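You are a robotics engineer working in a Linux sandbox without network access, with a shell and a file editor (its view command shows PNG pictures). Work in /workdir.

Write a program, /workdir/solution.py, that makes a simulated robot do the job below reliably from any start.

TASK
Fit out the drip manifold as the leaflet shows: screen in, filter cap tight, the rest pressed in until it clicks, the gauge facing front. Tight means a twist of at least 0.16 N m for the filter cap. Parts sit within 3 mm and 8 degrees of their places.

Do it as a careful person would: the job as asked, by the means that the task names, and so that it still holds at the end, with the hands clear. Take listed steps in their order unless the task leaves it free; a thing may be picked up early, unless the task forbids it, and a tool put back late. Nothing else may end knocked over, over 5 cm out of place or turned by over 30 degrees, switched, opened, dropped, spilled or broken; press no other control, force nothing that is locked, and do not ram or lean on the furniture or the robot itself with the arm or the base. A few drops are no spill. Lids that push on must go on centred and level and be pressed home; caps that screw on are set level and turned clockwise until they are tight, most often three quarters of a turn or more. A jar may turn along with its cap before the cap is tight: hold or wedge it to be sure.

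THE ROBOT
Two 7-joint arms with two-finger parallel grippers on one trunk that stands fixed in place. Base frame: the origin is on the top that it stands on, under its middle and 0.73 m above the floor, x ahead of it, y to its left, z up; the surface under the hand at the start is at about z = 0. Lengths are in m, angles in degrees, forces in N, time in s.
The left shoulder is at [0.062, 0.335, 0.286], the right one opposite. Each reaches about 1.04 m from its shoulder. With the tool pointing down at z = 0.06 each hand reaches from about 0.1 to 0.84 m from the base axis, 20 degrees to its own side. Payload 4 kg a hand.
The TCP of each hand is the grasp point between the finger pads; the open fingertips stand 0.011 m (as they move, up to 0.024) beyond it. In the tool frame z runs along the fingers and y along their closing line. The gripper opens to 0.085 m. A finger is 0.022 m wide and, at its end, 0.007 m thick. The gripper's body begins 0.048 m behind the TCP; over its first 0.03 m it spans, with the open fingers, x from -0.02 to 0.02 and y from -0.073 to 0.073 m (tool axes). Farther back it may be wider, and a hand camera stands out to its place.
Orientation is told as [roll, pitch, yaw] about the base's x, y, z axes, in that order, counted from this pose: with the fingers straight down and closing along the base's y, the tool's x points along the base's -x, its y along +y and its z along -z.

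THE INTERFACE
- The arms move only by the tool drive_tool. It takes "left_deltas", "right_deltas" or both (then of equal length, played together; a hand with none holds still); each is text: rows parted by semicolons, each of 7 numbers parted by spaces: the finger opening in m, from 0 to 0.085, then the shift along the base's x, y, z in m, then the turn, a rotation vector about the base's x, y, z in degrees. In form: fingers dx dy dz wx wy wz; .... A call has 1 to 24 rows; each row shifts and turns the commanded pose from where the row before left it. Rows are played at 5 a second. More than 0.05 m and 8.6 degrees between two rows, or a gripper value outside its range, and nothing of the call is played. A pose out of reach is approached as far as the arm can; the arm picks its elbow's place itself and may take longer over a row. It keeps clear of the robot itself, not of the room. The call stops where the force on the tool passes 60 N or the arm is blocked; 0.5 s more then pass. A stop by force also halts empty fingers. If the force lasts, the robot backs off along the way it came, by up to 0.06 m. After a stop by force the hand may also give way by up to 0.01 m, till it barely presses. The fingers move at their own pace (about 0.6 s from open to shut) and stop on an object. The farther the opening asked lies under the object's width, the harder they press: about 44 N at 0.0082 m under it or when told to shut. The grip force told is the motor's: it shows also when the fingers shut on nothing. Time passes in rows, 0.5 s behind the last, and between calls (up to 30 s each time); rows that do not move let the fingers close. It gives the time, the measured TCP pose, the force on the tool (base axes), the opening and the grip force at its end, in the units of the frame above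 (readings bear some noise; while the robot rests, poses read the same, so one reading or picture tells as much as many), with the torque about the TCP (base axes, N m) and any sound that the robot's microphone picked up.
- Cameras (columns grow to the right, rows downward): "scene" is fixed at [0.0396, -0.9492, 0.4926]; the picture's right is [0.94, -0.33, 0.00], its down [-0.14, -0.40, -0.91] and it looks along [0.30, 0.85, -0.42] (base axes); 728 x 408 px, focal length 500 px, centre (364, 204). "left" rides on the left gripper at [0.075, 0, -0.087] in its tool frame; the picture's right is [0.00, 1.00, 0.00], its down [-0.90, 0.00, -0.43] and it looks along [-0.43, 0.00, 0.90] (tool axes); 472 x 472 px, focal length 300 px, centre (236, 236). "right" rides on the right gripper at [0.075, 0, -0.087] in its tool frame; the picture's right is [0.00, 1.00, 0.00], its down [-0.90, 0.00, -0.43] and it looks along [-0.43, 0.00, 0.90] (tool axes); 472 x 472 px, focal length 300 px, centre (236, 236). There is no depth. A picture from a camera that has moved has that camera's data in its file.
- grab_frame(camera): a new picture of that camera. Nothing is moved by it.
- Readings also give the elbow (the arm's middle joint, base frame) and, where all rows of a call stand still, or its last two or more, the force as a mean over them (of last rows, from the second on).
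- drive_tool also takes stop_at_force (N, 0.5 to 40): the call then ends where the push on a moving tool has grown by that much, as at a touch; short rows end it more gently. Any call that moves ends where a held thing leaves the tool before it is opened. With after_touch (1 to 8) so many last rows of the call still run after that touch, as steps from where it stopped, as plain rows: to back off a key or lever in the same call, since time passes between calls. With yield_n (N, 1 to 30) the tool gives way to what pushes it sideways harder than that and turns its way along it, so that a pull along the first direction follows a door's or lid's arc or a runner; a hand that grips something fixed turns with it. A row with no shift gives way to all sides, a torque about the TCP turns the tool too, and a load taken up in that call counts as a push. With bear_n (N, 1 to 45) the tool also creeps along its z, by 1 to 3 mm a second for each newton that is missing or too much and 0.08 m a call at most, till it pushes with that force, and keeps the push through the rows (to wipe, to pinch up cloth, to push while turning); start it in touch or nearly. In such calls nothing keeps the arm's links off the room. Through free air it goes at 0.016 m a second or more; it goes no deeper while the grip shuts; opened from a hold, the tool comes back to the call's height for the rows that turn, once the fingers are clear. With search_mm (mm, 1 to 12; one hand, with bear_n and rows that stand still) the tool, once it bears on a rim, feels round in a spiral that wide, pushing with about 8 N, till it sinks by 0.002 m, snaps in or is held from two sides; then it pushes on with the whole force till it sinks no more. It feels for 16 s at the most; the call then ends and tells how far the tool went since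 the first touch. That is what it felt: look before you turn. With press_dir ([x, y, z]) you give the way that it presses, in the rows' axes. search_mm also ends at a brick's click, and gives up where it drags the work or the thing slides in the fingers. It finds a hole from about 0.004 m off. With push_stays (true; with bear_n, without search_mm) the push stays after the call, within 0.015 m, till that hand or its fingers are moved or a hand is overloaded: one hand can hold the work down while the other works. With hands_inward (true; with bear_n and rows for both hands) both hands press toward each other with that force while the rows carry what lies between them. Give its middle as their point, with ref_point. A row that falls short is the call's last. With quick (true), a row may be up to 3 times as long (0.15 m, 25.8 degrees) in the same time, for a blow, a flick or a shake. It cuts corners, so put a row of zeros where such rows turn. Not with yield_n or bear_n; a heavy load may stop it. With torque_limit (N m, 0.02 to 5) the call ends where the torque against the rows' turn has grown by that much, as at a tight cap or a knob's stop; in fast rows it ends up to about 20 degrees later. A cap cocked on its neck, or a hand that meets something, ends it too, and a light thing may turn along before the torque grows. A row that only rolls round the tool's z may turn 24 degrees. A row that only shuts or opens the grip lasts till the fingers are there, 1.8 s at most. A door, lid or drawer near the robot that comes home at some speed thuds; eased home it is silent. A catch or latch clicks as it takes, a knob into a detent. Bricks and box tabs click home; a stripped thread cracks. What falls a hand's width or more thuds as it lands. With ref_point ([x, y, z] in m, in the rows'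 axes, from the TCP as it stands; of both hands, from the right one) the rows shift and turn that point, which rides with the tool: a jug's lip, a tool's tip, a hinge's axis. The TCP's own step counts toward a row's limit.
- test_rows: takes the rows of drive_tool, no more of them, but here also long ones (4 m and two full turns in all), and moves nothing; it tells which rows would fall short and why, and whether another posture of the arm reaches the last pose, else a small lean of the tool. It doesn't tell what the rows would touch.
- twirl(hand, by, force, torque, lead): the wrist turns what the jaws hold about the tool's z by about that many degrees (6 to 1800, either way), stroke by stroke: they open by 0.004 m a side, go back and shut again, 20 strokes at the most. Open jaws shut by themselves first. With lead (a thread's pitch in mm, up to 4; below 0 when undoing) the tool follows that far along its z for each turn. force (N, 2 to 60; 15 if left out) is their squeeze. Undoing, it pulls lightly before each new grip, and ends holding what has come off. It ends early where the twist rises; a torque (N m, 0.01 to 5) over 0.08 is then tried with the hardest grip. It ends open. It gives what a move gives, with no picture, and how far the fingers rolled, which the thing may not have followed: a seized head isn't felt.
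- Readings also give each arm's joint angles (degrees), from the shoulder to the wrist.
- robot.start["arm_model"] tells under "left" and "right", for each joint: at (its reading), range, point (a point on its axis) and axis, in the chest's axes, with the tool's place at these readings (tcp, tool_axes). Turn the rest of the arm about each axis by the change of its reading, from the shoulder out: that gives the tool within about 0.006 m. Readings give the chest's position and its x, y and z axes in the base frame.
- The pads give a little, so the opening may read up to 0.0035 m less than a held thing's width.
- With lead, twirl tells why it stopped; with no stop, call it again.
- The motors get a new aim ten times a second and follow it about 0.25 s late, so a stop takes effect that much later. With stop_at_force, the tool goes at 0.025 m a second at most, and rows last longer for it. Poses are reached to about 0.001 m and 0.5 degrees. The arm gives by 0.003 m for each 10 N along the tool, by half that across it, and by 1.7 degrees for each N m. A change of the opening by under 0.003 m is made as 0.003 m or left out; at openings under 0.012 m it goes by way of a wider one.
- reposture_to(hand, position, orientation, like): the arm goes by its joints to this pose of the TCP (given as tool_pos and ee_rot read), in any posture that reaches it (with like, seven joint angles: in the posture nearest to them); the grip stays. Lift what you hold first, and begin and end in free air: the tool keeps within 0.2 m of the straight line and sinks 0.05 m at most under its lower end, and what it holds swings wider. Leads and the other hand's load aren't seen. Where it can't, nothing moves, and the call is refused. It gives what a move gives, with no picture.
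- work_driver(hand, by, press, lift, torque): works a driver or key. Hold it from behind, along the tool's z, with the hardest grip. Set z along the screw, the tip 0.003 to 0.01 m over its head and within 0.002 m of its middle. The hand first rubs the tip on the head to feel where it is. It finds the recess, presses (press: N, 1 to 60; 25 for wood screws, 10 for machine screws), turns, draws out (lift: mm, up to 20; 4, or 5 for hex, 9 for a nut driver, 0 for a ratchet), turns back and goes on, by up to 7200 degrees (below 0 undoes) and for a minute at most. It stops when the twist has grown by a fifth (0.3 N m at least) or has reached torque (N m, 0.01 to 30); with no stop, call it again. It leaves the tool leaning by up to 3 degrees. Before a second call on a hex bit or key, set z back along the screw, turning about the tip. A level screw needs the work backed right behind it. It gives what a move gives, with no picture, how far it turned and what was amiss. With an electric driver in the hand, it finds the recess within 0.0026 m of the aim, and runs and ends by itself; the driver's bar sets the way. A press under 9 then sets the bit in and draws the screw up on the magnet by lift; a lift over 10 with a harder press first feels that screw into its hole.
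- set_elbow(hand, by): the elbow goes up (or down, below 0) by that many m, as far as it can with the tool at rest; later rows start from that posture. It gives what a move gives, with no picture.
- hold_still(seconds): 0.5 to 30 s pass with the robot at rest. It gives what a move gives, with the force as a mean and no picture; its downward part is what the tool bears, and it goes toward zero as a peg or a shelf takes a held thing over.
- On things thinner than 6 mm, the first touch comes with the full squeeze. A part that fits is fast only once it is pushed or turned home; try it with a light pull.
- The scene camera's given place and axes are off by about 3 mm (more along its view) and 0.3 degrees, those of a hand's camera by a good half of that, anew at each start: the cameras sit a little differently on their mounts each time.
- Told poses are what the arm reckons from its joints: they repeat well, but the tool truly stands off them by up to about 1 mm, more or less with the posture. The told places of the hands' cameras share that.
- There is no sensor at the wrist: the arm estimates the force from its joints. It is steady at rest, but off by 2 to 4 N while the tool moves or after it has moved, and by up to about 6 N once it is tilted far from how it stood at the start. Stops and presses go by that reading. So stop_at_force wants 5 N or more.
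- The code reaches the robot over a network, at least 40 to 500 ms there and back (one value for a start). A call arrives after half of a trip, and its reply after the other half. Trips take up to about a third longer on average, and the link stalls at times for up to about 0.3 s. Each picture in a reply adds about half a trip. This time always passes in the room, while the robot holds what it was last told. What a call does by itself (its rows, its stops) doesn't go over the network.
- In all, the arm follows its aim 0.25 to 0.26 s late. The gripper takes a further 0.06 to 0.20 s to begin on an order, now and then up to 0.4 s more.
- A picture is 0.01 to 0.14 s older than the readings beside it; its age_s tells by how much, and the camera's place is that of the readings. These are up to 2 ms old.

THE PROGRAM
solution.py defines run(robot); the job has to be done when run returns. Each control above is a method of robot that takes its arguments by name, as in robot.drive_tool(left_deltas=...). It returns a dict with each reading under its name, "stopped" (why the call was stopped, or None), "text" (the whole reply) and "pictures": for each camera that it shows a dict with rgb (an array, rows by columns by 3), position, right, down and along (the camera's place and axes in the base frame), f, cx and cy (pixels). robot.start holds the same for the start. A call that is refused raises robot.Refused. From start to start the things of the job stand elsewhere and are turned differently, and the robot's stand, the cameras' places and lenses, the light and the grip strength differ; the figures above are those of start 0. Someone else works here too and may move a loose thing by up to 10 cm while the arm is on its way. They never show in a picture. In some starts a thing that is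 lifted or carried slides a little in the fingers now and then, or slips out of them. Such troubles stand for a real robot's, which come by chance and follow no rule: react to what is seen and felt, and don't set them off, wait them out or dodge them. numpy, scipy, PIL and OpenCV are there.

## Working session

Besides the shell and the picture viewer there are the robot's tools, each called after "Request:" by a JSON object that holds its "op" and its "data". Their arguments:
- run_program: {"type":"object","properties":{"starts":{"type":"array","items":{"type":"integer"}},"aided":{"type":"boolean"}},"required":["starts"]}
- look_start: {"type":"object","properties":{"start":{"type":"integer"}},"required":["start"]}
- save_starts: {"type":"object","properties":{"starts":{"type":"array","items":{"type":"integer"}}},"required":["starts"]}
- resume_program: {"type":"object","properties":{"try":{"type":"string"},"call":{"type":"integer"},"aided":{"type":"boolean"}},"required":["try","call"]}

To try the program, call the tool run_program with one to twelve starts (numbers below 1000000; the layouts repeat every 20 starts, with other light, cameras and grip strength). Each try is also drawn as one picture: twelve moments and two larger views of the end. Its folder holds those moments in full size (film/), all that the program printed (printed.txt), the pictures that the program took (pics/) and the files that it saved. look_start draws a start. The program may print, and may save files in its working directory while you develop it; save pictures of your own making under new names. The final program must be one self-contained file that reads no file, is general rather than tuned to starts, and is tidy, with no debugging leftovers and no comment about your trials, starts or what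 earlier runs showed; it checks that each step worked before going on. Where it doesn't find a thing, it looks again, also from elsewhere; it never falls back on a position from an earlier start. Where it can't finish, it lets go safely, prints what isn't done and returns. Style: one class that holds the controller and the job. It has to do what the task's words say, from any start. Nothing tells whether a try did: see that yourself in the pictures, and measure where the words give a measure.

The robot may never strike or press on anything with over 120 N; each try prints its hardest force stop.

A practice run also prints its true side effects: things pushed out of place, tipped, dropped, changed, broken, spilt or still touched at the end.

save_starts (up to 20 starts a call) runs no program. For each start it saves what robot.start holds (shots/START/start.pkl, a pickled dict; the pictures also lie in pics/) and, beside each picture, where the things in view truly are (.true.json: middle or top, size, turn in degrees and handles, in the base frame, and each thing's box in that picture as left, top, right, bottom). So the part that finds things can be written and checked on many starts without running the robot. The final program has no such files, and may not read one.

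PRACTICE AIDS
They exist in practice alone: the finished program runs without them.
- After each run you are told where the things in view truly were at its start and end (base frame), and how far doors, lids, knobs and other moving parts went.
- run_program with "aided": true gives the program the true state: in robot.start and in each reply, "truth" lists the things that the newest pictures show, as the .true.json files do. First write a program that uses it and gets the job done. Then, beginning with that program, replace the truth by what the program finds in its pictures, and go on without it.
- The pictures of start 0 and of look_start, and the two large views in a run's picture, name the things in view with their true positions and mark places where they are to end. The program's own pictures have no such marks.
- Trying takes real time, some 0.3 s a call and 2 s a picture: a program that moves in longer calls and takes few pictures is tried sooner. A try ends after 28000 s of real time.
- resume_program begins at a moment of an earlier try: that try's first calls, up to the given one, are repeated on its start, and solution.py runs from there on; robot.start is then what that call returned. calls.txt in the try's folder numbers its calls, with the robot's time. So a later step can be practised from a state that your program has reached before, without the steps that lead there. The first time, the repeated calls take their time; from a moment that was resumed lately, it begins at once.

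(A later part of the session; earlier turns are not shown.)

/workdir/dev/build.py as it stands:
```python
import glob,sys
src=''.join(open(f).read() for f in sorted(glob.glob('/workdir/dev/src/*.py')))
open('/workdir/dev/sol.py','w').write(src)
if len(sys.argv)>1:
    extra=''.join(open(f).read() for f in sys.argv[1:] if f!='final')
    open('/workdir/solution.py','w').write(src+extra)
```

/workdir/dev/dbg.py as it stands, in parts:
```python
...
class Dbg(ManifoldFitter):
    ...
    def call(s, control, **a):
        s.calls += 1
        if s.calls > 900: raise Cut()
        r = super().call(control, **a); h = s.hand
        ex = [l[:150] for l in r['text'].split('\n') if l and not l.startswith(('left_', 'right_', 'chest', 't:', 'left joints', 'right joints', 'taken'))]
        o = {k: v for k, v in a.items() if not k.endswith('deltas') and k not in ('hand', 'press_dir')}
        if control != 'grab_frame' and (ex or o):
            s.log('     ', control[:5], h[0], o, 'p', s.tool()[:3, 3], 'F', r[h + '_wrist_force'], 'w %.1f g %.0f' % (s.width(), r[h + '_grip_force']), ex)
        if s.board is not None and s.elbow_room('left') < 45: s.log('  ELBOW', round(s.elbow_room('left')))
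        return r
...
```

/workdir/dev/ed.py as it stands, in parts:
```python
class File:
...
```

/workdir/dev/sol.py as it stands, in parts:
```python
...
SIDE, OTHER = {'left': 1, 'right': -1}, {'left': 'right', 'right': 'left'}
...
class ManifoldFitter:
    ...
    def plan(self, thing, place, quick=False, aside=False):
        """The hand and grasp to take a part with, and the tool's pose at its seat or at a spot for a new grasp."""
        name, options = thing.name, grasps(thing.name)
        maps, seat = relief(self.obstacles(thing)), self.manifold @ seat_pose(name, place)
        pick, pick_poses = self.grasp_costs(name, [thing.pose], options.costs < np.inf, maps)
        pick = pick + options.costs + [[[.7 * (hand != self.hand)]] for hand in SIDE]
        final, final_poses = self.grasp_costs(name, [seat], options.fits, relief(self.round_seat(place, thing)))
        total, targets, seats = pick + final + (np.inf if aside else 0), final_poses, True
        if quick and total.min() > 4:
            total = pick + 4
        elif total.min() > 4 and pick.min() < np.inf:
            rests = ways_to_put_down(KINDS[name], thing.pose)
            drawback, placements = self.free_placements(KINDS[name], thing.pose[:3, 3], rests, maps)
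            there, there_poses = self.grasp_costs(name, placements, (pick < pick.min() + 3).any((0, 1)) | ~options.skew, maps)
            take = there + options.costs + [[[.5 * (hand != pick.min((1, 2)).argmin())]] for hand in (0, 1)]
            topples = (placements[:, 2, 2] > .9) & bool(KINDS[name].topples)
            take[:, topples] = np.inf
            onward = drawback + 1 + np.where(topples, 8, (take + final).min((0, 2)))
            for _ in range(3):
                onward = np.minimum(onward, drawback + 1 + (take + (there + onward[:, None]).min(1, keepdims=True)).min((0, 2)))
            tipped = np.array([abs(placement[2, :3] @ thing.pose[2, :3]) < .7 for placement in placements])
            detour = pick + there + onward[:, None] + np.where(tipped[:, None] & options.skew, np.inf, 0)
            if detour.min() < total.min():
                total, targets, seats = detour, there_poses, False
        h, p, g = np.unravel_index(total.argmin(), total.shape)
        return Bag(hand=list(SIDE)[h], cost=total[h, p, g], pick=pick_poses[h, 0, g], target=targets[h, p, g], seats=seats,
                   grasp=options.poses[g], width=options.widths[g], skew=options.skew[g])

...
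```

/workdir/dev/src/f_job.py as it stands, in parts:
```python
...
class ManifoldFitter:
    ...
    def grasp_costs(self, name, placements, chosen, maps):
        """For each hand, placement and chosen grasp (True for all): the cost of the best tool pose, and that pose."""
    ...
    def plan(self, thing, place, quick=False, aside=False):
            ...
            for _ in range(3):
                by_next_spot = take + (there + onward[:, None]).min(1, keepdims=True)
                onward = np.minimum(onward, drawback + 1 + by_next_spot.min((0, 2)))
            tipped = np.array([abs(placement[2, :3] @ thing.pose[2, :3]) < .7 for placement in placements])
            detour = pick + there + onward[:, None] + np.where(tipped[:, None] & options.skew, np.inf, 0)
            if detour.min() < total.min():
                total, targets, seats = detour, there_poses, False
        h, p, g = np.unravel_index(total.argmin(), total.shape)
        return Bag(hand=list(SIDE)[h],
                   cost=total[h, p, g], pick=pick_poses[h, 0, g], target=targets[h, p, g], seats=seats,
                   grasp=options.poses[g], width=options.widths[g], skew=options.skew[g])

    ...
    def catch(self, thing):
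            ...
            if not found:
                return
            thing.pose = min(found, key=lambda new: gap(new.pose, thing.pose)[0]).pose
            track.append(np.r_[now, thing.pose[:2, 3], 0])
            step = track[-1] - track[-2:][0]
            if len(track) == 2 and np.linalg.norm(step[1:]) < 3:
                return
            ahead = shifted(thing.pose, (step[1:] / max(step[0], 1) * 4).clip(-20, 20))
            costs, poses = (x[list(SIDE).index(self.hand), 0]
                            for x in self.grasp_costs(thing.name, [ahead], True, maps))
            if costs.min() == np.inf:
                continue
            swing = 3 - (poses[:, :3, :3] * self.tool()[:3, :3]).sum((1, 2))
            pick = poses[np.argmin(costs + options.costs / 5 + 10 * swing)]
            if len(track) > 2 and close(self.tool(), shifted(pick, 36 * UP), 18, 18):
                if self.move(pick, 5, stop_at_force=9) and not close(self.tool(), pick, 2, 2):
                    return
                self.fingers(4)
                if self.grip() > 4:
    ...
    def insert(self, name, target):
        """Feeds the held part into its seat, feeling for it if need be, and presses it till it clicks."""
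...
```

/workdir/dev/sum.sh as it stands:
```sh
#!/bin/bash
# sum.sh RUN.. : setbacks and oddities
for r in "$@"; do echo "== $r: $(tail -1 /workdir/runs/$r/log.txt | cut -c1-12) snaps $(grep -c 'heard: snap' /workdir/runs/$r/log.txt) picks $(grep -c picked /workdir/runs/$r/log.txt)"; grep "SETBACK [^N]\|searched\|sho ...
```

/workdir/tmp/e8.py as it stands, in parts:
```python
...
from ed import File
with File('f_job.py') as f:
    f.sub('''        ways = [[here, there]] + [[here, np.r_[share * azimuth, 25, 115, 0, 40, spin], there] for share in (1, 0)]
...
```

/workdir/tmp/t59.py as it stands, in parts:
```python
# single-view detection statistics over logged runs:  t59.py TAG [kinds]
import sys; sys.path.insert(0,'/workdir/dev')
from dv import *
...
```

```bash
cd /workdir && cat > tmp/e1.py <<'E'
import sys; sys.path.insert(0,'/workdir/dev'); from ed import File
with File('f_job.py') as f:
    f.sub("""        return Bag(hand=list(SIDE)[h],
                   cost=total[h, p, g], pick=pick_poses[h, 0, g], target=targets[h, p, g], seats=seats,
                   grasp=""","""        return Bag(hand=list(SIDE)[h], cost=total[h, p, g], pick=pick_poses[h, 0, g], target=targets[h, p, g],
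                   seats=seats, grasp=""")
    f.sub("""            costs, poses = (x[list(SIDE).index(self.hand), 0]
                            for x in self.grasp_costs(thing.name, [ahead], True, maps))
""","""            own = list(SIDE).index(self.hand)
            costs, poses = (both[own, 0] for both in self.grasp_costs(thing.name, [ahead], True, maps))
""")
E
python3 tmp/e1.py; python3 dev/build.py; awk 'length($0)>120' dev/sol.py; (python3 tmp/t59.py new yellow,stopper,cap | head -3) ; python3 tmp/t45.py 1 024_start4 17 handle,gauge,stopper,cap 1; python3 tmp/t54.py 1 1 3 2>&1 | tail -5
```

```text
yellow [85, 1, 0] tone [0.54 0.66 0.73] edge [0.82 0.88 0.92] err [1.12 2.34]
stopper [102, 1, 54] tone [0.62 0.76 0.87] edge [0.78 0.95 1.  ] err [1.32 2.47]
cap [22, 0, 0] tone [0.75 0.82 0.87] edge [0.87 0.93 0.97] err [0.96 1.62]
handle rest 0 [328. 390.] l0.2 seat 1s
handle rest 1 [ 460. -121.] l4.4 >z+0 l3.1 >z+1 l0.2 seat 12s
handle rest 2 [423. -43.] r7.8 >z+0 r3.1 >z+1 r0.0 seat 12s
gauge rest 0 [ 411. -128.] l1.3 seat 1s
gauge rest 1 [ 400. -146.] l12.9 >z+0 l11.9 >z+1 l1.6 seat 6s
stopper rest 0 [469. 399.] l2.6 >z+0 l1.6 seat 4s
stopper rest 1 [359. 363.] l5.7 >z+0 l1.6 seat 4s
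cap rest 0 [431. 104.] l0.1 seat 0s
cap rest 1 [427.  37.] l2.8 >z+1 l0.1 seat 3s
cap rest 2 [421. 176.] l5.9 >z+0 l2.6 >z+1 l0.1 seat 7s
zone 1 shoves/fail [0 0] of 3
```

```bash
cd /workdir && sed -i 's/s.calls > 900/s.calls > 760/' dev/dbg.py && python3 dev/build.py dev/dbg.py && python3 -c "import solution" && cp -r dev/src tmp/src_ctx10
```

```text
(no output)
```

Request:
{"op": "run_program", "data": {"starts": [118,119,104,110,114,120,102,123,125,106,107,109], "aided": true}}

```text
start 118: the program ran to its end; ended at 884 s after 412 calls; force stops 0; side effects: none; picture: runs/026_start118/film.png
truly, at the start (base frame, m): drip manifold middle [0.325, 0.03, 0.043], turned -90.0 degrees; filter screen middle [0.407, 0.395, 0.04], turned 118.0 degrees; filter cap middle [0.285, 0.38, 0.025], turned -90.0 degrees; pressure gauge middle [0.395, 0.29, 0.045], turned -90.0 degrees; blue dripper middle [0.459, -0.346, 0.018], turned 80.0 degrees; green dripper middle [0.294, -0.195, 0.018], turned 72.0 degrees; black stopper middle [0.391, -0.195, 0.017], turned 36.0 degrees; yellow dripper middle [0.189, -0.141, 0.009], turned -114.0 degrees; yellow dripper middle [0.428, -0.277, 0.018], turned 11.0 degrees; blue dripper middle [0.275, -0.366, 0.03], turned -90.0 degrees; green dripper middle [0.481, -0.206, 0.018], turned 134.0 degrees; black stopper middle [0.315, -0.343, 0.017], turned 46.0 degrees; manifold leaflet middle [0.658, 0.043, 0.138], turned -90.0 degrees; blue cloth middle [0.289, -0.489, 0.017], its own corners [[0.275, -0.484, 0.001], [0.342, -0.505, 0.001], [0.406, -0.456, 0.001], [0.214, -0.434, 0.001]], 28% lying open; manifold work board middle [0.375, 0.03, 0.012], turned -90.0 degrees
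truly, at the end (base frame, m): drip manifold middle [0.325, 0.03, 0.043], turned -90.0 degrees; filter cap middle [0.326, 0.108, 0.083], turned -72.0 degrees; pressure gauge middle [0.325, 0.042, 0.088], turned -90.0 degrees; blue dripper middle [0.29, -0.032, 0.074], turned 0.0 degrees; green dripper middle [0.36, -0.108, 0.074], turned 180.0 degrees; black stopper middle [0.36, -0.146, 0.07], turned -165.0 degrees; yellow dripper middle [0.29, -0.146, 0.074], turned -16.0 degrees; yellow dripper middle [0.36, -0.032, 0.074], turned -75.0 degrees; blue dripper middle [0.36, -0.07, 0.074], turned 67.0 degrees; green dripper middle [0.29, -0.07, 0.074], turned -2.0 degrees; black stopper middle [0.29, -0.108, 0.07], turned -1.0 degrees; manifold work board middle [0.375, 0.03, 0.012], turned -90.0 degrees; blue cloth middle [0.289, -0.489, 0.017], its own corners [[0.275, -0.484, 0.001], [0.342, -0.505, 0.001], [0.406, -0.456, 0.001], [0.214, -0.434, 0.001]], 28% lying open; manifold leaflet middle [0.658, 0.043, 0.138], turned -90.0 degrees
The manifold is fitted out.

start 119: the program ran to its end; ended at 930 s after 443 calls; force stops 0; side effects: none; picture: runs/026_start119/film.png
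truly, at the start (base frame, m): drip manifold middle [0.325, 0.03, 0.043], turned -90.0 degrees; filter screen middle [0.409, 0.396, 0.04], turned 1.0 degrees; filter cap middle [0.285, 0.38, 0.025], turned -90.0 degrees; pressure gauge middle [0.395, 0.29, 0.045], turned -90.0 degrees; blue dripper middle [0.451, -0.295, 0.018], turned 118.0 degrees; green dripper middle [0.225, -0.09, 0.018], turned 105.0 degrees; black stopper middle [0.426, -0.221, 0.017], turned 57.0 degrees; yellow dripper middle [0.274, -0.271, 0.03], turned 75.0 degrees; yellow dripper middle [0.399, -0.353, 0.018], turned 2.0 degrees; blue dripper middle [0.194, -0.404, 0.01], turned -126.0 degrees; green dripper middle [0.329, -0.294, 0.019], turned -25.0 degrees; black stopper middle [0.299, -0.206, 0.017], turned -117.0 degrees; manifold leaflet middle [0.657, 0.098, 0.138], turned -90.0 degrees; manifold work board middle [0.375, 0.03, 0.012], turned -90.0 degrees; blue cloth middle [0.289, -0.489, 0.017], its own corners [[0.275, -0.484, 0.001], [0.342, -0.505, 0.001], [0.406, -0.456, 0.001], [0.214, -0.434, 0.001]], 28% lying open
truly, at the end (base frame, m): drip manifold middle [0.325, 0.03, 0.043], turned -90.0 degrees; filter cap middle [0.325, 0.108, 0.083], turned 106.0 degrees; pressure gauge middle [0.325, 0.042, 0.088], turned -90.0 degrees; blue dripper middle [0.29, -0.032, 0.074], turned 0.0 degrees; green dripper middle [0.36, -0.108, 0.074], turned -150.0 degrees; black stopper middle [0.36, -0.146, 0.07], turned -165.0 degrees; yellow dripper middle [0.36, -0.032, 0.074], turned 179.0 degrees; yellow dripper middle [0.29, -0.146, 0.074], turned -1.0 degrees; blue dripper middle [0.36, -0.07, 0.074], turned -30.0 degrees; green dripper middle [0.29, -0.07, 0.074],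 turned -31.0 degrees; black stopper middle [0.29, -0.108, 0.07], turned -31.0 degrees; manifold work board middle [0.375, 0.03, 0.012], turned -90.0 degrees; blue cloth middle [0.289, -0.489, 0.017], its own corners [[0.275, -0.484, 0.001], [0.342, -0.505, 0.001], [0.406, -0.456, 0.001], [0.214, -0.434, 0.001]], 28% lying open; manifold leaflet middle [0.657, 0.098, 0.138], turned -90.0 degrees
The manifold is fitted out.

start 104: the program ran to its end; ended at 1031 s after 476 calls; force stops 0; side effects: none; picture: runs/026_start104/film.png
truly, at the start (base frame, m): drip manifold middle [0.275, 0.03, 0.043], turned -90.0 degrees; filter screen middle [0.354, 0.36, 0.04], turned -100.0 degrees; filter cap middle [0.245, 0.363, 0.025], turned -114.0 degrees; valve handle middle [0.169, 0.254, 0.017], turned -143.0 degrees; pressure gauge middle [0.345, 0.29, 0.045], turned -90.0 degrees; blue dripper middle [0.407, -0.253, 0.019], turned 55.0 degrees; green dripper middle [0.129, -0.144, 0.01], turned -164.0 degrees; black stopper middle [0.374, -0.298, 0.017], turned 0.0 degrees; yellow dripper middle [0.254, -0.315, 0.019], turned 54.0 degrees; yellow dripper middle [0.383, -0.193, 0.019], turned 30.0 degrees; blue dripper middle [0.126, -0.091, 0.01], turned -27.0 degrees; green dripper middle [0.364, -0.363, 0.019], turned 19.0 degrees; black stopper middle [0.166, -0.003, 0.017], turned 57.0 degrees; manifold leaflet middle [0.608, 0.031, 0.138], turned -90.0 degrees; manifold work board middle [0.325, 0.03, 0.012], turned -90.0 degrees
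truly, at the end (base frame, m): drip manifold middle [0.276, 0.03, 0.043], turned -90.0 degrees; blue dripper middle [0.24, -0.032, 0.074], turned -120.0 degrees; green dripper middle [0.31, -0.108, 0.074], turned 29.0 degrees; black stopper middle [0.31, -0.146, 0.07], turned 30.0 degrees; yellow dripper middle [0.24, -0.146, 0.074], turned -121.0 degrees; green dripper middle [0.24, -0.07, 0.074], turned -60.0 degrees; black stopper middle [0.24, -0.108, 0.07], turned 0.0 degrees; manifold work board middle [0.325, 0.03, 0.012], turned -90.0 degrees; blue cloth middle [0.239, -0.489, 0.017], its own corners [[0.225, -0.484, 0.001], [0.292, -0.505, 0.001], [0.356, -0.456, 0.001], [0.164, -0.434, 0.001]], 28% lying open; manifold leaflet middle [0.608, 0.031, 0.138], turned -90.0 degrees
The manifold is fitted out.

start 110: the program ran to its end; ended at 6 s after 5 calls; force stops 0; side effects: none; picture: runs/026_start110/film.png
truly, at the start (base frame, m): drip manifold middle [0.275, 0.13, 0.043], turned -90.0 degrees; filter screen middle [0.363, 0.503, 0.04], turned -163.0 degrees; filter cap middle [0.225, 0.485, 0.025], turned -157.0 degrees; valve handle middle [0.178, 0.366, 0.017], turned -134.0 degrees; pressure gauge middle [0.345, 0.39, 0.045], turned -90.0 degrees; blue dripper middle [0.269, -0.204, 0.018], turned -40.0 degrees; green dripper middle [0.157, -0.06, 0.018], turned 128.0 degrees; black stopper middle [0.396, -0.095, 0.017], turned 108.0 degrees; yellow dripper middle [0.225, -0.219, 0.03], turned -90.0 degrees; yellow dripper middle [0.392, -0.165, 0.018], turned 86.0 degrees; blue dripper middle [0.261, -0.122, 0.018], turned -9.0 degrees; green dripper middle [0.41, -0.239, 0.018], turned 110.0 degrees; black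 stopper middle [0.167, 0.085, 0.017], turned -56.0 degrees; manifold work board middle [0.325, 0.13, 0.012], turned -90.0 degrees; manifold leaflet middle [0.598, 0.13, 0.138], turned -90.0 degrees
truly, at the end (base frame, m): drip manifold middle [0.275, 0.13, 0.043], turned -90.0 degrees; filter screen middle [0.363, 0.503, 0.04], turned -163.0 degrees; filter cap middle [0.225, 0.485, 0.025], turned -157.0 degrees; valve handle middle [0.178, 0.366, 0.017], turned -134.0 degrees; pressure gauge middle [0.345, 0.39, 0.045], turned -90.0 degrees; blue dripper middle [0.269, -0.204, 0.018], turned -40.0 degrees; green dripper middle [0.157, -0.06, 0.018], turned 128.0 degrees; black stopper middle [0.396, -0.095, 0.017], turned 108.0 degrees; yellow dripper middle [0.225, -0.219, 0.03], turned -90.0 degrees; yellow dripper middle [0.392, -0.165, 0.018], turned 86.0 degrees; blue dripper middle [0.261, -0.122, 0.018], turned -9.0 degrees; green dripper middle [0.41, -0.239, 0.018], turned 110.0 degrees; black stopper middle [0.167, 0.085, 0.017], turned -56.0 degrees; manifold work board middle [0.325, 0.13, 0.012], turned -90.0 degrees; manifold leaflet middle [0.598, 0.13, 0.138], turned -90.0 degrees
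Setback: the left hand did not arrive: there is no clear way.
Setback: the left hand did not arrive: there is no clear way.
Setback: the left hand did not arrive: there is no clear way.
Not done: screen at (-78, 0), cap at (-78, 0), handle at (-140, 0), gauge at (-12, 0), yellow at (62, 35), blue at (100, 35), green at (138, 35), stopper at (176, 35), blue at (62, -35), green at (100, -35), stopper at (138, -35), yellow at (176, -35)

start 114: the program ran to its end; ended at 1006 s after 491 calls; force stops 0; side effects: none; picture: runs/026_start114/film.png
truly, at the start (base frame, m): drip manifold middle [0.325, 0.08, 0.043], turned -90.0 degrees; filter screen middle [0.378, 0.433, 0.04], turned -110.0 degrees; valve handle middle [0.192, 0.455, 0.009], turned 174.0 degrees; pressure gauge middle [0.395, 0.34, 0.045], turned -90.0 degrees; blue dripper middle [0.447, -0.276, 0.018], turned 84.0 degrees; green dripper middle [0.305, -0.166, 0.018], turned -26.0 degrees; black stopper middle [0.456, -0.128, 0.017], turned 43.0 degrees; yellow dripper middle [0.311, -0.292, 0.018], turned 1.0 degrees; yellow dripper middle [0.455, -0.234, 0.018], turned 15.0 degrees; blue dripper middle [0.226, -0.069, 0.018], turned 43.0 degrees; green dripper middle [0.403, -0.209, 0.018], turned -10.0 degrees; black stopper middle [0.312, -0.218, 0.017], turned 90.0 degrees; manifold leaflet middle [0.66, 0.095, 0.138], turned -90.0 degrees; manifold work board middle [0.375, 0.08, 0.012], turned -90.0 degrees; blue cloth middle [0.289, -0.439, 0.017], its own corners [[0.275, -0.434, 0.001], [0.342, -0.455, 0.001], [0.406, -0.406, 0.001], [0.214, -0.384, 0.001]], 28% lying open
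truly, at the end (base frame, m): drip manifold middle [0.326, 0.08, 0.043], turned -90.0 degrees; filter cap middle [0.327, 0.158, 0.083], turned -58.0 degrees; pressure gauge middle [0.326, 0.092, 0.088], turned -90.0 degrees; blue dripper middle [0.291, 0.018, 0.074], turned -166.0 degrees; green dripper middle [0.291, -0.02, 0.074], turned -30.0 degrees; black stopper middle [0.361, -0.096, 0.07], turned -150.0 degrees; yellow dripper middle [0.291, -0.096, 0.074], turned -31.0 degrees; yellow dripper middle [0.361, 0.018, 0.074], turned -73.0 degrees; blue dripper middle [0.361, -0.02, 0.074], turned -28.0 degrees; green dripper middle [0.361, -0.058, 0.074], turned -91.0 degrees; black stopper middle [0.291, -0.058, 0.07], turned 66.0 degrees; manifold work board middle [0.375, 0.08, 0.012], turned -90.0 degrees; blue cloth middle [0.289, -0.439, 0.017], its own corners [[0.275, -0.434, 0.001], [0.342, -0.455, 0.001], [0.406, -0.406, 0.001], [0.214, -0.384, 0.001]], 28% lying open; manifold leaflet middle [0.66, 0.095, 0.138], turned -90.0 degrees
Setback: the cap was no longer where it had been seen.
Setback: the blue slipped out of the fingers.
Setback: the stopper slipped out of the fingers.
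Setback: the blue slipped out of the fingers.
Setback: the stopper slipped out of the fingers.
The manifold is fitted out.

start 120: the program ran to its end; ended at 1094 s after 478 calls; force stops 0; side effects: none; picture: runs/026_start120/film.png
truly, at the start (base frame, m): drip manifold middle [0.325, -0.07, 0.043], turned -90.0 degrees; filter screen middle [0.395, 0.28, 0.04], turned -90.0 degrees; filter cap middle [0.285, 0.28, 0.025], turned -90.0 degrees; valve handle middle [0.187, 0.251, 0.009], turned 144.0 degrees; pressure gauge middle [0.405, 0.236, 0.018], turned -118.0 degrees; blue dripper middle [0.318, -0.391, 0.019], turned -40.0 degrees; green dripper middle [0.188, -0.249, 0.009], turned -139.0 degrees; black stopper middle [0.45, -0.308, 0.017], turned 8.0 degrees; yellow dripper middle [0.314, -0.328, 0.019], turned 179.0 degrees; yellow dripper middle [0.404, -0.309, 0.019], turned 64.0 degrees; blue dripper middle [0.239, -0.474, 0.019], turned -146.0 degrees; green dripper middle [0.471, -0.357, 0.019], turned -78.0 degrees; black stopper middle [0.168, -0.196, 0.008], turned 132.0 degrees; manifold leaflet middle [0.654, -0.094, 0.138], turned -91.0 degrees; manifold work board middle [0.375, -0.07, 0.012], turned -90.0 degrees; blue cloth middle [0.289, -0.589, 0.017], its own corners [[0.275, -0.584, 0.001], [0.342, -0.605, 0.001], [0.406, -0.556, 0.001], [0.214, -0.534, 0.001]], 28% lying open
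truly, at the end (base frame, m): drip manifold middle [0.325, -0.07, 0.043], turned -90.0 degrees; filter cap middle [0.325, 0.008, 0.083], turned -176.0 degrees; pressure gauge middle [0.325, -0.058, 0.088], turned -90.0 degrees; blue dripper middle [0.29, -0.132, 0.074], turned 106.0 degrees; green dripper middle [0.29, -0.17, 0.074], turned -75.0 degrees; black stopper middle [0.29, -0.208, 0.07], turned 30.0 degrees; yellow dripper middle [0.36, -0.132, 0.074], turned 120.0 degrees; yellow dripper middle [0.29, -0.246, 0.074], turned -165.0 degrees; blue dripper middle [0.36, -0.17, 0.074], turned 30.0 degrees; green dripper middle [0.36, -0.208, 0.074], turned 70.0 degrees; black stopper middle [0.36, -0.246, 0.07], turned -13.0 degrees; manifold work board middle [0.375, -0.07, 0.012], turned -90.0 degrees; blue cloth middle [0.289, -0.589, 0.017], its own corners [[0.275, -0.584, 0.001], [0.342, -0.605, 0.001], [0.406, -0.556, 0.001], [0.214, -0.534, 0.001]], 28% lying open; manifold leaflet middle [0.654, -0.094, 0.138], turned -91.0 degrees
Setback: the stopper slipped out of the fingers.
The manifold is fitted out.

start 102: the program ran to its end; ended at 1007 s after 450 calls; force stops 0; side effects: none; picture: runs/026_start102/film.png
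truly, at the start (base frame, m): drip manifold middle [0.325, 0.03, 0.043], turned -90.0 degrees; filter screen middle [0.395, 0.38, 0.04], turned -90.0 degrees; filter cap middle [0.267, 0.385, 0.025], turned 12.0 degrees; valve handle middle [0.19, 0.298, 0.008], turned -87.0 degrees; pressure gauge middle [0.395, 0.29, 0.045], turned -90.0 degrees; blue dripper middle [0.317, -0.216, 0.019], turned 41.0 degrees; green dripper middle [0.187, -0.058, 0.01], turned 139.0 degrees; black stopper middle [0.442, -0.258, 0.017], turned 89.0 degrees; yellow dripper middle [0.235, -0.052, 0.019], turned 31.0 degrees; yellow dripper middle [0.405, -0.369, 0.019], turned -10.0 degrees; blue dripper middle [0.214, -0.379, 0.019], turned -93.0 degrees; green dripper middle [0.438, -0.218, 0.019], turned 16.0 degrees; black stopper middle [0.314, -0.292, 0.017], turned 69.0 degrees; manifold leaflet middle [0.648, 0.03, 0.138], turned -90.0 degrees; manifold work board middle [0.375, 0.03, 0.012], turned -90.0 degrees; blue cloth middle [0.289, -0.489, 0.017], its own corners [[0.275, -0.484, 0.001], [0.342, -0.505, 0.001], [0.406, -0.456, 0.001], [0.214, -0.434, 0.001]], 28% lying open
truly, at the end (base frame, m): drip manifold middle [0.325, 0.03, 0.043], turned -90.0 degrees; filter cap middle [0.325, 0.108, 0.083], turned 166.0 degrees; valve handle middle [0.325, 0.17, 0.073], turned -90.0 degrees; pressure gauge middle [0.278, 0.066, 0.027], turned 178.0 degrees; blue dripper middle [0.29, -0.032, 0.074], turned -150.0 degrees; green dripper middle [0.36, -0.108, 0.074], turned 16.0 degrees; black stopper middle [0.36, -0.146, 0.07], turned -15.0 degrees; yellow dripper middle [0.29, -0.146, 0.074], turned 90.0 degrees; yellow dripper middle [0.36, -0.032, 0.074], turned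 -44.0 degrees; blue dripper middle [0.36, -0.07, 0.074], turned -45.0 degrees; green dripper middle [0.29, -0.07, 0.074], turned 89.0 degrees; black stopper middle [0.29, -0.108, 0.07], turned -1.0 degrees; manifold work board middle [0.375, 0.03, 0.012], turned -90.0 degrees; blue cloth middle [0.289, -0.489, 0.017], its own corners [[0.275, -0.484, 0.001], [0.342, -0.505, 0.001], [0.406, -0.456, 0.001], [0.214, -0.434, 0.001]], 28% lying open; manifold leaflet middle [0.648, 0.03, 0.138], turned -90.0 degrees
The gauge at (-12, 0) stands in its seat and was pressed hard, but no click was heard.
The manifold is fitted out.

start 123: the program ran to its end; ended at 1042 s after 596 calls; force stops 0; side effects: none; picture: runs/026_start123/film.png
truly, at the start (base frame, m): drip manifold middle [0.311, 0.011, 0.041], turned 23.0 degrees; filter screen middle [0.407, 0.278, 0.04], turned 149.0 degrees; filter cap middle [0.285, 0.28, 0.025], turned -90.0 degrees; valve handle middle [0.206, 0.328, 0.017], turned -47.0 degrees; pressure gauge middle [0.395, 0.19, 0.045], turned -90.0 degrees; blue dripper middle [0.397, -0.289, 0.019], turned 34.0 degrees; green dripper middle [0.214, -0.217, 0.019], turned -133.0 degrees; black stopper middle [0.382, -0.326, 0.017], turned -174.0 degrees; yellow dripper middle [0.307, -0.406, 0.019], turned -157.0 degrees; yellow dripper middle [0.345, -0.275, 0.019], turned 86.0 degrees; blue dripper middle [0.249, -0.174, 0.019], turned -156.0 degrees; green dripper middle [0.486, -0.313, 0.019], turned 163.0 degrees; black stopper middle [0.292, -0.222, 0.017], turned 147.0 degrees; manifold leaflet middle [0.652, -0.045, 0.138], turned -90.0 degrees; manifold work board middle [0.375, -0.07, 0.012], turned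 -90.0 degrees
truly, at the end (base frame, m): drip manifold middle [0.311, 0.011, 0.041], turned 23.0 degrees; filter cap middle [0.238, -0.019, 0.081], turned 12.0 degrees; valve handle middle [0.181, -0.043, 0.07], turned -157.0 degrees; pressure gauge middle [0.299, 0.007, 0.086], turned 23.0 degrees; blue dripper middle [0.389, 0.082, 0.073], turned 54.0 degrees; green dripper middle [0.424, 0.097, 0.074], turned -95.0 degrees; black stopper middle [0.451, 0.032, 0.07], turned -67.0 degrees; yellow dripper middle [0.354, 0.067, 0.073], turned -6.0 degrees; yellow dripper middle [0.083, -0.271, 0.009], turned -1.0 degrees; blue dripper middle [0.381, 0.003, 0.073], turned 52.0 degrees; green dripper middle [0.416, 0.018, 0.074], turned -157.0 degrees; black stopper middle [0.459, 0.111, 0.07], turned -25.0 degrees; manifold work board middle [0.375, -0.07, 0.012], turned -90.0 degrees
Setback: the yellow was no longer where it had been seen.
Setback: no loose yellow is seen.
Setback: no loose yellow is seen.
Setback: no loose yellow is seen.
Not done: yellow at (176, -35)

start 125: the program ran to its end; ended at 1074 s after 478 calls; force stops 0; side effects: none; picture: runs/026_start125/film.png
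truly, at the start (base frame, m): drip manifold middle [0.325, -0.07, 0.043], turned -90.0 degrees; filter screen middle [0.395, 0.28, 0.04], turned -90.0 degrees; filter cap middle [0.268, 0.281, 0.025], turned 127.0 degrees; pressure gauge middle [0.373, 0.238, 0.018], turned 138.0 degrees; blue dripper middle [0.425, -0.448, 0.019], turned -55.0 degrees; green dripper middle [0.196, -0.187, 0.011], turned 101.0 degrees; black stopper middle [0.477, -0.342, 0.017], turned -104.0 degrees; yellow dripper middle [0.166, -0.251, 0.009], turned 141.0 degrees; yellow dripper middle [0.465, -0.398, 0.019], turned -166.0 degrees; blue dripper middle [0.304, -0.365, 0.019], turned -93.0 degrees; green dripper middle [0.425, -0.34, 0.019], turned -28.0 degrees; black stopper middle [0.303, -0.418, 0.017], turned -100.0 degrees; blue cloth middle [0.289, -0.589, 0.017], its own corners [[0.275, -0.584, 0.001], [0.342, -0.605, 0.001], [0.406, -0.556, 0.001], [0.214, -0.534, 0.001]], 28% lying open; manifold leaflet middle [0.648, -0.07, 0.138], turned -90.0 degrees; manifold work board middle [0.375, -0.07, 0.012], turned -90.0 degrees
truly, at the end (base frame, m): drip manifold middle [0.325, -0.07, 0.043], turned -90.0 degrees; filter cap middle [0.325, 0.008, 0.083], turned 99.0 degrees; pressure gauge middle [0.325, -0.058, 0.088], turned -90.0 degrees; blue dripper middle [0.36, -0.17, 0.074], turned -134.0 degrees; green dripper middle [0.36, -0.208, 0.074], turned 15.0 degrees; black stopper middle [0.36, -0.246, 0.07], turned -46.0 degrees; yellow dripper middle [0.36, -0.132, 0.074], turned 134.0 degrees; yellow dripper middle [0.29, -0.246, 0.074], turned 30.0 degrees; blue dripper middle [0.29, -0.132, 0.074], turned 179.0 degrees; green dripper middle [0.29, -0.17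, 0.074], turned -122.0 degrees; black stopper middle [0.29, -0.208, 0.07], turned -61.0 degrees; manifold work board middle [0.375, -0.07, 0.012], turned -90.0 degrees; blue cloth middle [0.289, -0.589, 0.017], its own corners [[0.275, -0.584, 0.001], [0.342, -0.605, 0.001], [0.406, -0.556, 0.001], [0.214, -0.534, 0.001]], 28% lying open; manifold leaflet middle [0.648, -0.07, 0.138], turned -90.0 degrees
Setback: the cap was no longer where it had been seen.
The manifold is fitted out.

start 106: the program ran to its end; ended at 1092 s after 425 calls; force stops 0; side effects: none; picture: runs/026_start106/film.png
truly, at the start (base frame, m): drip manifold middle [0.325, 0.13, 0.043], turned -90.0 degrees; filter screen middle [0.382, 0.467, 0.04], turned -179.0 degrees; filter cap middle [0.285, 0.48, 0.025], turned -90.0 degrees; valve handle middle [0.234, 0.341, 0.017], turned 79.0 degrees; pressure gauge middle [0.395, 0.39, 0.045], turned -90.0 degrees; blue dripper middle [0.391, -0.131, 0.018], turned 45.0 degrees; green dripper middle [0.225, 0.096, 0.018], turned 70.0 degrees; black stopper middle [0.414, -0.19, 0.017], turned 40.0 degrees; yellow dripper middle [0.179, -0.012, 0.01], turned -176.0 degrees; yellow dripper middle [0.422, -0.264, 0.019], turned 168.0 degrees; blue dripper middle [0.228, -0.055, 0.018], turned 1.0 degrees; green dripper middle [0.48, -0.148, 0.018], turned 37.0 degrees; black stopper middle [0.229, -0.002, 0.017], turned -36.0 degrees; manifold leaflet middle [0.654, 0.123, 0.138], turned -90.0 degrees; manifold work board middle [0.375, 0.13, 0.012], turned -90.0 degrees
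truly, at the end (base frame, m): drip manifold middle [0.326, 0.131, 0.043], turned -90.0 degrees; filter cap middle [0.326, 0.209, 0.083], turned -172.0 degrees; valve handle middle [0.326, 0.271, 0.073], turned -90.0 degrees; pressure gauge middle [0.326, 0.143, 0.088], turned -90.0 degrees; blue dripper middle [0.361, 0.031, 0.074], turned -87.0 degrees; green dripper middle [0.291, 0.031, 0.074], turned -30.0 degrees; black stopper middle [0.36, -0.045, 0.07], turned -50.0 degrees; yellow dripper middle [0.361, 0.069, 0.074], turned -75.0 degrees; yellow dripper middle [0.29, -0.045, 0.074], turned -120.0 degrees; blue dripper middle [0.291, 0.069, 0.074], turned 1.0 degrees; green dripper middle [0.36, -0.007, 0.074], turned -91.0 degrees; black stopper middle [0.29, -0.007, 0.07], turned -31.0 degrees; manifold work board middle [0.375, 0.13, 0.012], turned -90.0 degrees; blue cloth middle [0.289, -0.389, 0.017], its own corners [[0.275, -0.384, 0.001], [0.342, -0.405, 0.001], [0.406, -0.356, 0.001], [0.214, -0.334, 0.001]], 28% lying open; manifold leaflet middle [0.654, 0.123, 0.138], turned -90.0 degrees
Setback: the stopper slipped out of the fingers.
The manifold is fitted out.

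start 107: the program ran to its end; ended at 1000 s after 469 calls; force stops 0; side effects: none; picture: runs/026_start107/film.png
truly, at the start (base frame, m): drip manifold middle [0.332, 0.045, 0.041], turned 5.0 degrees; filter screen middle [0.395, 0.28, 0.04], turned -90.0 degrees; filter cap middle [0.285, 0.28, 0.025], turned -90.0 degrees; valve handle middle [0.183, 0.264, 0.009], turned -16.0 degrees; pressure gauge middle [0.395, 0.19, 0.045], turned -90.0 degrees; blue dripper middle [0.404, -0.444, 0.018], turned -110.0 degrees; green dripper middle [0.176, -0.27, 0.01], turned 103.0 degrees; black stopper middle [0.414, -0.398, 0.017], turned -130.0 degrees; yellow dripper middle [0.212, -0.149, 0.018], turned 93.0 degrees; yellow dripper middle [0.468, -0.279, 0.018], turned -179.0 degrees; blue dripper middle [0.31, -0.462, 0.018], turned 154.0 degrees; green dripper middle [0.444, -0.474, 0.018], turned 81.0 degrees; black stopper middle [0.212, -0.2, 0.017], turned 146.0 degrees; manifold leaflet middle [0.659, -0.069, 0.138], turned -90.0 degrees; manifold work board middle [0.375, -0.07, 0.012], turned -90.0 degrees; blue cloth middle [0.289, -0.589, 0.017], its own corners [[0.275, -0.584, 0.001], [0.342, -0.605, 0.001], [0.406, -0.556, 0.001], [0.214, -0.534, 0.001]], 28% lying open
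truly, at the end (base frame, m): drip manifold middle [0.332, 0.045, 0.041], turned 5.0 degrees; filter cap middle [0.254, 0.038, 0.081], turned -80.0 degrees; valve handle middle [0.192, 0.032, 0.07], turned -175.0 degrees; pressure gauge middle [0.319, 0.044, 0.086], turned 5.0 degrees; blue dripper middle [0.428, 0.089, 0.073], turned -38.0 degrees; green dripper middle [0.466, 0.093, 0.074], turned -172.0 degrees; black stopper middle [0.503, 0.096, 0.07], turned -40.0 degrees; yellow dripper middle [0.39, 0.086, 0.073], turned -55.0 degrees; yellow dripper middle [0.51, 0.026, 0.074], turned 35.0 degrees; blue dripper middle [0.396, 0.016, 0.073], turned -70.0 degrees; green dripper middle [0.434, 0.019, 0.074], turned -53.0 degrees; black stopper middle [0.472, 0.023, 0.069], turned 79.0 degrees; manifold leaflet middle [0.66, -0.069, 0.138], turned -89.0 degrees; manifold work board middle [0.375, -0.07, 0.012], turned -90.0 degrees
Setback: the green slipped out of the fingers.
Setback: the yellow slipped out of the fingers.
The manifold is fitted out.

start 109: the program ran to its end; ended at 906 s after 424 calls; force stops 0; side effects: none; picture: runs/026_start109/film.png
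truly, at the start (base frame, m): drip manifold middle [0.321, 0.046, 0.041], turned 11.0 degrees; filter screen middle [0.415, 0.399, 0.04], turned 167.0 degrees; filter cap middle [0.285, 0.38, 0.025], turned -90.0 degrees; valve handle middle [0.234, 0.298, 0.017], turned 65.0 degrees; pressure gauge middle [0.395, 0.29, 0.045], turned -90.0 degrees; blue dripper middle [0.46, -0.317, 0.019], turned 117.0 degrees; green dripper middle [0.315, -0.377, 0.019], turned 112.0 degrees; black stopper middle [0.385, -0.323, 0.017], turned 116.0 degrees; yellow dripper middle [0.166, -0.121, 0.009], turned 176.0 degrees; yellow dripper middle [0.42, -0.338, 0.019], turned 153.0 degrees; blue dripper middle [0.304, -0.311, 0.019], turned -178.0 degrees; green dripper middle [0.342, -0.176, 0.019], turned -162.0 degrees; black stopper middle [0.182, -0.376, 0.008], turned 100.0 degrees; blue cloth middle [0.289, -0.489, 0.017], its own corners [[0.275, -0.484, 0.001], [0.342, -0.505, 0.001], [0.406, -0.456, 0.001], [0.214, -0.434, 0.001]], 28% lying open; manifold leaflet middle [0.659, 0.036, 0.138], turned -90.0 degrees; manifold work board middle [0.375, 0.03, 0.012], turned -90.0 degrees
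truly, at the end (base frame, m): drip manifold middle [0.321, 0.046, 0.041], turned 11.0 degrees; filter cap middle [0.244, 0.031, 0.081], turned -132.0 degrees; valve handle middle [0.183, 0.019, 0.07], turned -169.0 degrees; pressure gauge middle [0.309, 0.043, 0.086], turned 11.0 degrees; blue dripper middle [0.412, 0.099, 0.073], turned -64.0 degrees; green dripper middle [0.425, 0.03, 0.074], turned 131.0 degrees; black stopper middle [0.463, 0.037, 0.07], turned -49.0 degrees; yellow dripper middle [0.375, 0.092, 0.073], turned -125.0 degrees; yellow dripper middle [0.5, 0.044, 0.074], turned 101.0 degrees; blue dripper middle [0.388, 0.023, 0.073], turned -125.0 degrees; green dripper middle [0.449, 0.106, 0.074], turned -94.0 degrees; black stopper middle [0.487, 0.113, 0.07], turned 37.0 degrees; manifold leaflet middle [0.659, 0.036, 0.138], turned -90.0 degrees; manifold work board middle [0.375, 0.03, 0.012], turned -90.0 degrees
Setback: the stopper slipped out of the fingers.
The manifold is fitted out.
```

```bash
cd /workdir; cut -c1-330 runs/026_start110/log.txt | head -12; echo; grep -n "STEP gauge" -A32 runs/026_start102/log.txt | cut -c1-260
```

```text
   1     2       set_e l {'by': 0.3} p [517.8 490.9 291.9] F [0.4, -1.3, -0.5] w 85.1 g 0 ['left hand out of reach, approached as far as the arm can: row 1']
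   1     2   travel failed the left hand did not arrive: there is no clear way to [420. 370. 250.] gap [161.1  60. ] q [  -8.   25.   18.   78.   -8.   78. -154.] want [[6.0, 11.0, 105.0, 0.0, 64.0, -114.0], [6.0, 11.0, 105.0, -180.0, -64.0, 66.0]]
   1     2   SETBACK RuntimeError: the left hand did not arrive: there is no clear way
   2     3   travel failed the left hand did not arrive: there is no clear way to [420. 370. 250.] gap [160.9  60. ] q [  -8.   25.   18.   78.   -8.   78. -154.] want [[6.0, 11.0, 105.0, 0.0, 64.0, -114.0], [6.0, 11.0, 105.0, -180.0, -64.0, 66.0]]
   2     3   SETBACK RuntimeError: the left hand did not arrive: there is no clear way
   3     4   travel failed the left hand did not arrive: there is no clear way to [420. 370. 250.] gap [160.9  60. ] q [  -8.   25.   18.   78.   -8.   78. -154.] want [[6.0, 11.0, 105.0, 0.0, 64.0, -114.0], [6.0, 11.0, 105.0, -180.0, -64.0, 66.0]]
   3     4   SETBACK RuntimeError: the left hand did not arrive: there is no clear way
   4     5   SETBACK NoneType: None
   5     6 END

59: 152   419 STEP gauge (-12, 0)
60- 156   424   v36 note gau[395 293  48]
61- 156   424   plan gauge [395.  293.1  47.8] axis [ 0. -2. 10.] t0.84 e0.88 TRUE-est [-0.  -3.1 -2.8] tilt 0 | right cost 0.1 w 18  lean 13 0 seats 0.2s
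62- 160   433       drive r {'stop_at_force': 9} p [395.7 286.5  74.5] F [-0.2, 0.1, 1.6] w 30.8 g 0 []
63- 162   436   v37 picked w 17.8 g 39 q [ 63.  56.  10.  56. -18.  58.  41.]
64- 164   439   v38 line fit [ 0.1  0.3 -0.3] 1deg s0.89 TRUE-est [-0.4 -3.5 -1.6] tilt 13 corr [-0.4 -0.4  0.3] z 115.4 q [ 64.  31.  15.  99. -10.  51.  45.]
65- 166   443       drive r {'stop_at_force': 6} p [324.8  42.2 128.6] F [0.2, -1.6, 1.9] w 17.8 g 40 ["stopped in row 9 (right hand): the force on the tool changed by as much as was asked; the commanded pose now lies on the row's line, as far along as t"]
66- 167   448       drive r {'bear_n': 10, 'search_mm': 4} p [327.2  38.2 118.7] F [-0.9, 0.3, 2.4] w 17.8 g 40 ['the right tool went since the first touch: [0.0024, -0.0039, -0.0098]', 'stopped in row 2 (right hand): it sank and bears again, or is held from t
67- 168   450       drive r {'stop_at_force': 7} p [327.1  38.1 118.7] F [-0.9, 0.2, 2.5] w 17.8 g 40 ["stopped in row 2 (right hand): the force on the tool changed by as much as was asked; the commanded pose now lies on the row's line, as far along as t"]
68- 169   452       drive r {'bear_n': 25.740000000000002} p [327.3  38.3 118.7] F [-4.6, -4.8, 24.5] w 17.8 g 40 []
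69- 170   454       drive r {'bear_n': 35.550000000000004} p [327.1  39.9 117.9] F [-5.9, -5.4, 34.1] w 17.8 g 39 []
70- 172   457   see_home gauge
71- 174   458   v39 stands True TRUE-est [-47.1  23.7 -60.2] tilt 90
72- 177   464       drive r {'stop_at_force': 7} p [325.6  42.9 140.1] F [-0.4, -1.0, 2.4] w 3.2 g 0 []
73- 178   466       drive r {'bear_n': 32} p [325.   43.1 103.6] F [-0.6, -0.7, 1.9] w 3.2 g 0 []
74- 179   467       drive r {'bear_n': 45} p [325.3  43.6  91. ] F [-7.2, -10.5, 43.9] w 0.0 g 30 []
75- 181   470       drive r {} p [325.7  42.9 108. ] F [-1.2, -1.2, -0.7] w 2.1 g 0 ['stopped in row 2 (right hand): the held thing left the tool; the commanded pose is now the measured one']
76- 181   470 STEP yellow (62, 35)
77- 185   477   v41 note yel[ 386 -339   18] sto[ 442 -255   17] sto[ 315 -290   17] blu[ 329 -229   19]
78- 185   477   plan yellow [ 385.6 -338.6   18.5] axis [-9.  5. -0.] t0.90 e0.94 TRUE-est [-0.6 -0.4 -0.5] tilt 90 | right cost 3.8 w 19  lean 0 0 [ 474.8 -332.2   35.2] 1.0s
79- 189   488       drive r {'stop_at_force': 9} p [ 388.9 -339.7   35.1] F [0.2, -1.0, 2.6] w 24.1 g 0 []
80- 191   490   v42 picked w 18.9 g 23 q [ 28.  32.  41. 128. -40.  33.  16.]
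81- 193   496       drive r {'stop_at_force': 7} p [ 474.1 -331.4   35.1] F [0.5, -0.8, 2.3] w 18.9 g 24 []
82- 196   502       set_e r {'by': 0.3} p [ 474.8 -331.    80.2] F [-0.2, -1.8, 0.2] w 32.9 g 0 ['right hand out of reach, approached as far as the arm can: row 1']
83- 202   516   v44 note yel[ 475 -327   18] sto[ 442 -255   17]
84- 202   516   plan yellow [ 475.2 -327.4   18.5] axis [ 0. 10.  0.] t0.81 e0.97 TRUE-est [-0.2  0.4 -0.5] tilt 90 | left cost 1.2 w 19  lean 45 45 seats 0.3s
85- 207   524       drive l {'stop_at_force': 9} p [ 475.  -315.6   34.8] F [-0.1, -0.4, -3.6] w 31.5 g 0 []
86- 209   527   v45 picked w 18.9 g 40 q [ 28.  67. -38.  71.  -3.  18.  57.]
87- 212   533   v46 line fit [-0.   0.6  1.5] 0deg s0.93 TRUE-est [-0.7 -0.8  0.6] tilt 0 corr [ 0.4  0.1 -0. ] z 85.6 q [73. 46. -9. 97. 53. 68. 35.]
88- 214   538       drive l {'stop_at_force': 6} p [345.5 -39.6  89.4] F [4.6, -3.1, 1.7] w 18.9 g 40 []
89- 215   539       drive l {'stop_at_force': 7} p [345.8 -40.4  86.6] F [1.8, -0.3, 7.6] w 18.9 g 40 []
90- 216   541       drive l {'bear_n': 26.0} p [346.1 -40.   85.7] F [-0.8, 2.4, 27.5] w 18.9 g 39 ['heard: snap']
91- 218   544 STEP blue (100, 35)
```

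```bash
cd /workdir && N=12 dev/sum.sh $(ls runs | grep ^026)
```

```text
== 026_start102:  450  1007 E snaps 9 picks 23
 3 20 repos r 
 167 448 drive r {'bear_n': 10, 'search_mm': 4} p [327.2 38.2 118.7] F [-0.9, 0.3, 2.4] w 17.8 g 40 ['the right tool went since th
 172 457 see_home gauge
 224 559 searched [] 1052
== 026_start104:  476  1031 E snaps 10 picks 22
 40 78 searched [] 558
 218 542 searched [] 1040
 428 938 shove yellow [ 250.3 -353.2 18.5] ('right', array([ 0., -20., 0.]), array([ 267.3, -312.9, 35.6])) 2.4s
== 026_start106:  425  1092 E snaps 10 picks 22
 221 626 drive r {'bear_n': 10, 'search_mm': 4} p [365.7 14.2 86.7] F [2.8, -10.6, 9.0] w 18.8 g 46 ['the right tool went since th
 241 676 drive r {'bear_n': 10, 'search_mm': 4} p [364.9 -23.6 88.3] F [-0.8, -0.8, 1.1] w 18.8 g 47 ['the right tool went since t
 273 748 SETBACK the stopper slipped out of the fingers
 276 754 searched [] 1163
== 026_start107:  469  1000 E snaps 10 picks 23
 4 21 repos r 
 38 84 searched [] 666
 178 440 drive l {'bear_n': 10, 'search_mm': 4} p [319.4 44. 122.3] F [0.4, 0.7, 3.3] w 17.9 g 38 ['the left tool went since the f
 340 743 SETBACK the green slipped out of the fingers
 343 748 searched [] 1184
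 417 889 drive r {} p [ 558.3 -229. 190.7] F [-2.2, -1.7, 1.0] w 8.0 g 0 ['heard: thud', 'stopped in row 18 (right hand): the held
 417 889 SETBACK the yellow slipped out of the fingers
 420 894 searched [] 1182
 424 898 shove yellow [ 563.8 -196.6 12.2] ('left', array([ -0., -160., 0.]), array([ 546.7, -157.9, 29.2])) 0.7s
== 026_start109:  424   906 E snaps 10 picks 22
 274 624 SETBACK the stopper slipped out of the fingers
 277 630 searched [] 1135
== 026_start110:    5     6 E snaps 0 picks 0
 1 2 SETBACK the left hand did not arrive: there is no clear way
 2 3 SETBACK the left hand did not arrive: there is no clear way
 3 4 SETBACK the left hand did not arrive: there is no clear way
== 026_start114:  491  1006 E snaps 10 picks 23
 69 134 SETBACK the cap was no longer where it had been seen
 215 492 SETBACK the blue slipped out of the fingers
 219 497 searched [] 1177
 276 608 SETBACK the stopper slipped out of the fingers
 324 690 drive l {} p [ 455.5 -259.7 68. ] F [-0.1, -2.7, 1.9] w 11.9 g 0 ['heard: thud', 'stopped in row 15 (left hand): the held
 324 690 SETBACK the blue slipped out of the fingers
 329 705 searched [] 1137
 406 846 SETBACK the stopper slipped out of the fingers
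== 026_start118:  412   884 E snaps 10 picks 21
 5 26 repos r 
 33 80 searched [] 618
== 026_start119:  443   930 E snaps 10 picks 23
 144 384 drive r {'bear_n': 10, 'search_mm': 4} p [324.7 168.9 91.1] F [-0.6, 0.6, -0.2] w 14.9 g 46 ['the right tool went since t
== 026_start120:  478  1094 E snaps 10 picks 23
 4 22 repos r 
 41 102 searched [] 652
 306 749 SETBACK the stopper slipped out of the fingers
 309 752 searched [] 1159
== 026_start123:  596  1042 E snaps 9 picks 21
 172 416 shove yellow [ 286.6 -298.8 18.5] ('left', array([-92.4, 38.3, 0. ]), array([ 319.7, -314.5, 49.4])) 4.0s
 187 450 SETBACK the yellow was no longer where it had been seen
 197 468 searched [] 1239
 434 887 searched [] 1183
 444 896 searched [] 1184
 454 904 searched [] 1184
 466 914 searched [] 1184
 476 923 searched [] 1186
 480 927 SETBACK LookupError: no loose yellow is seen
 487 934 searched [] 1183
 495 943 searched [] 1160
 503 951 searched [] 1161
== 026_start125:  478  1074 E snaps 10 picks 23
 43 96 searched [] 489
 73 159 SETBACK the cap was no longer where it had been seen
```

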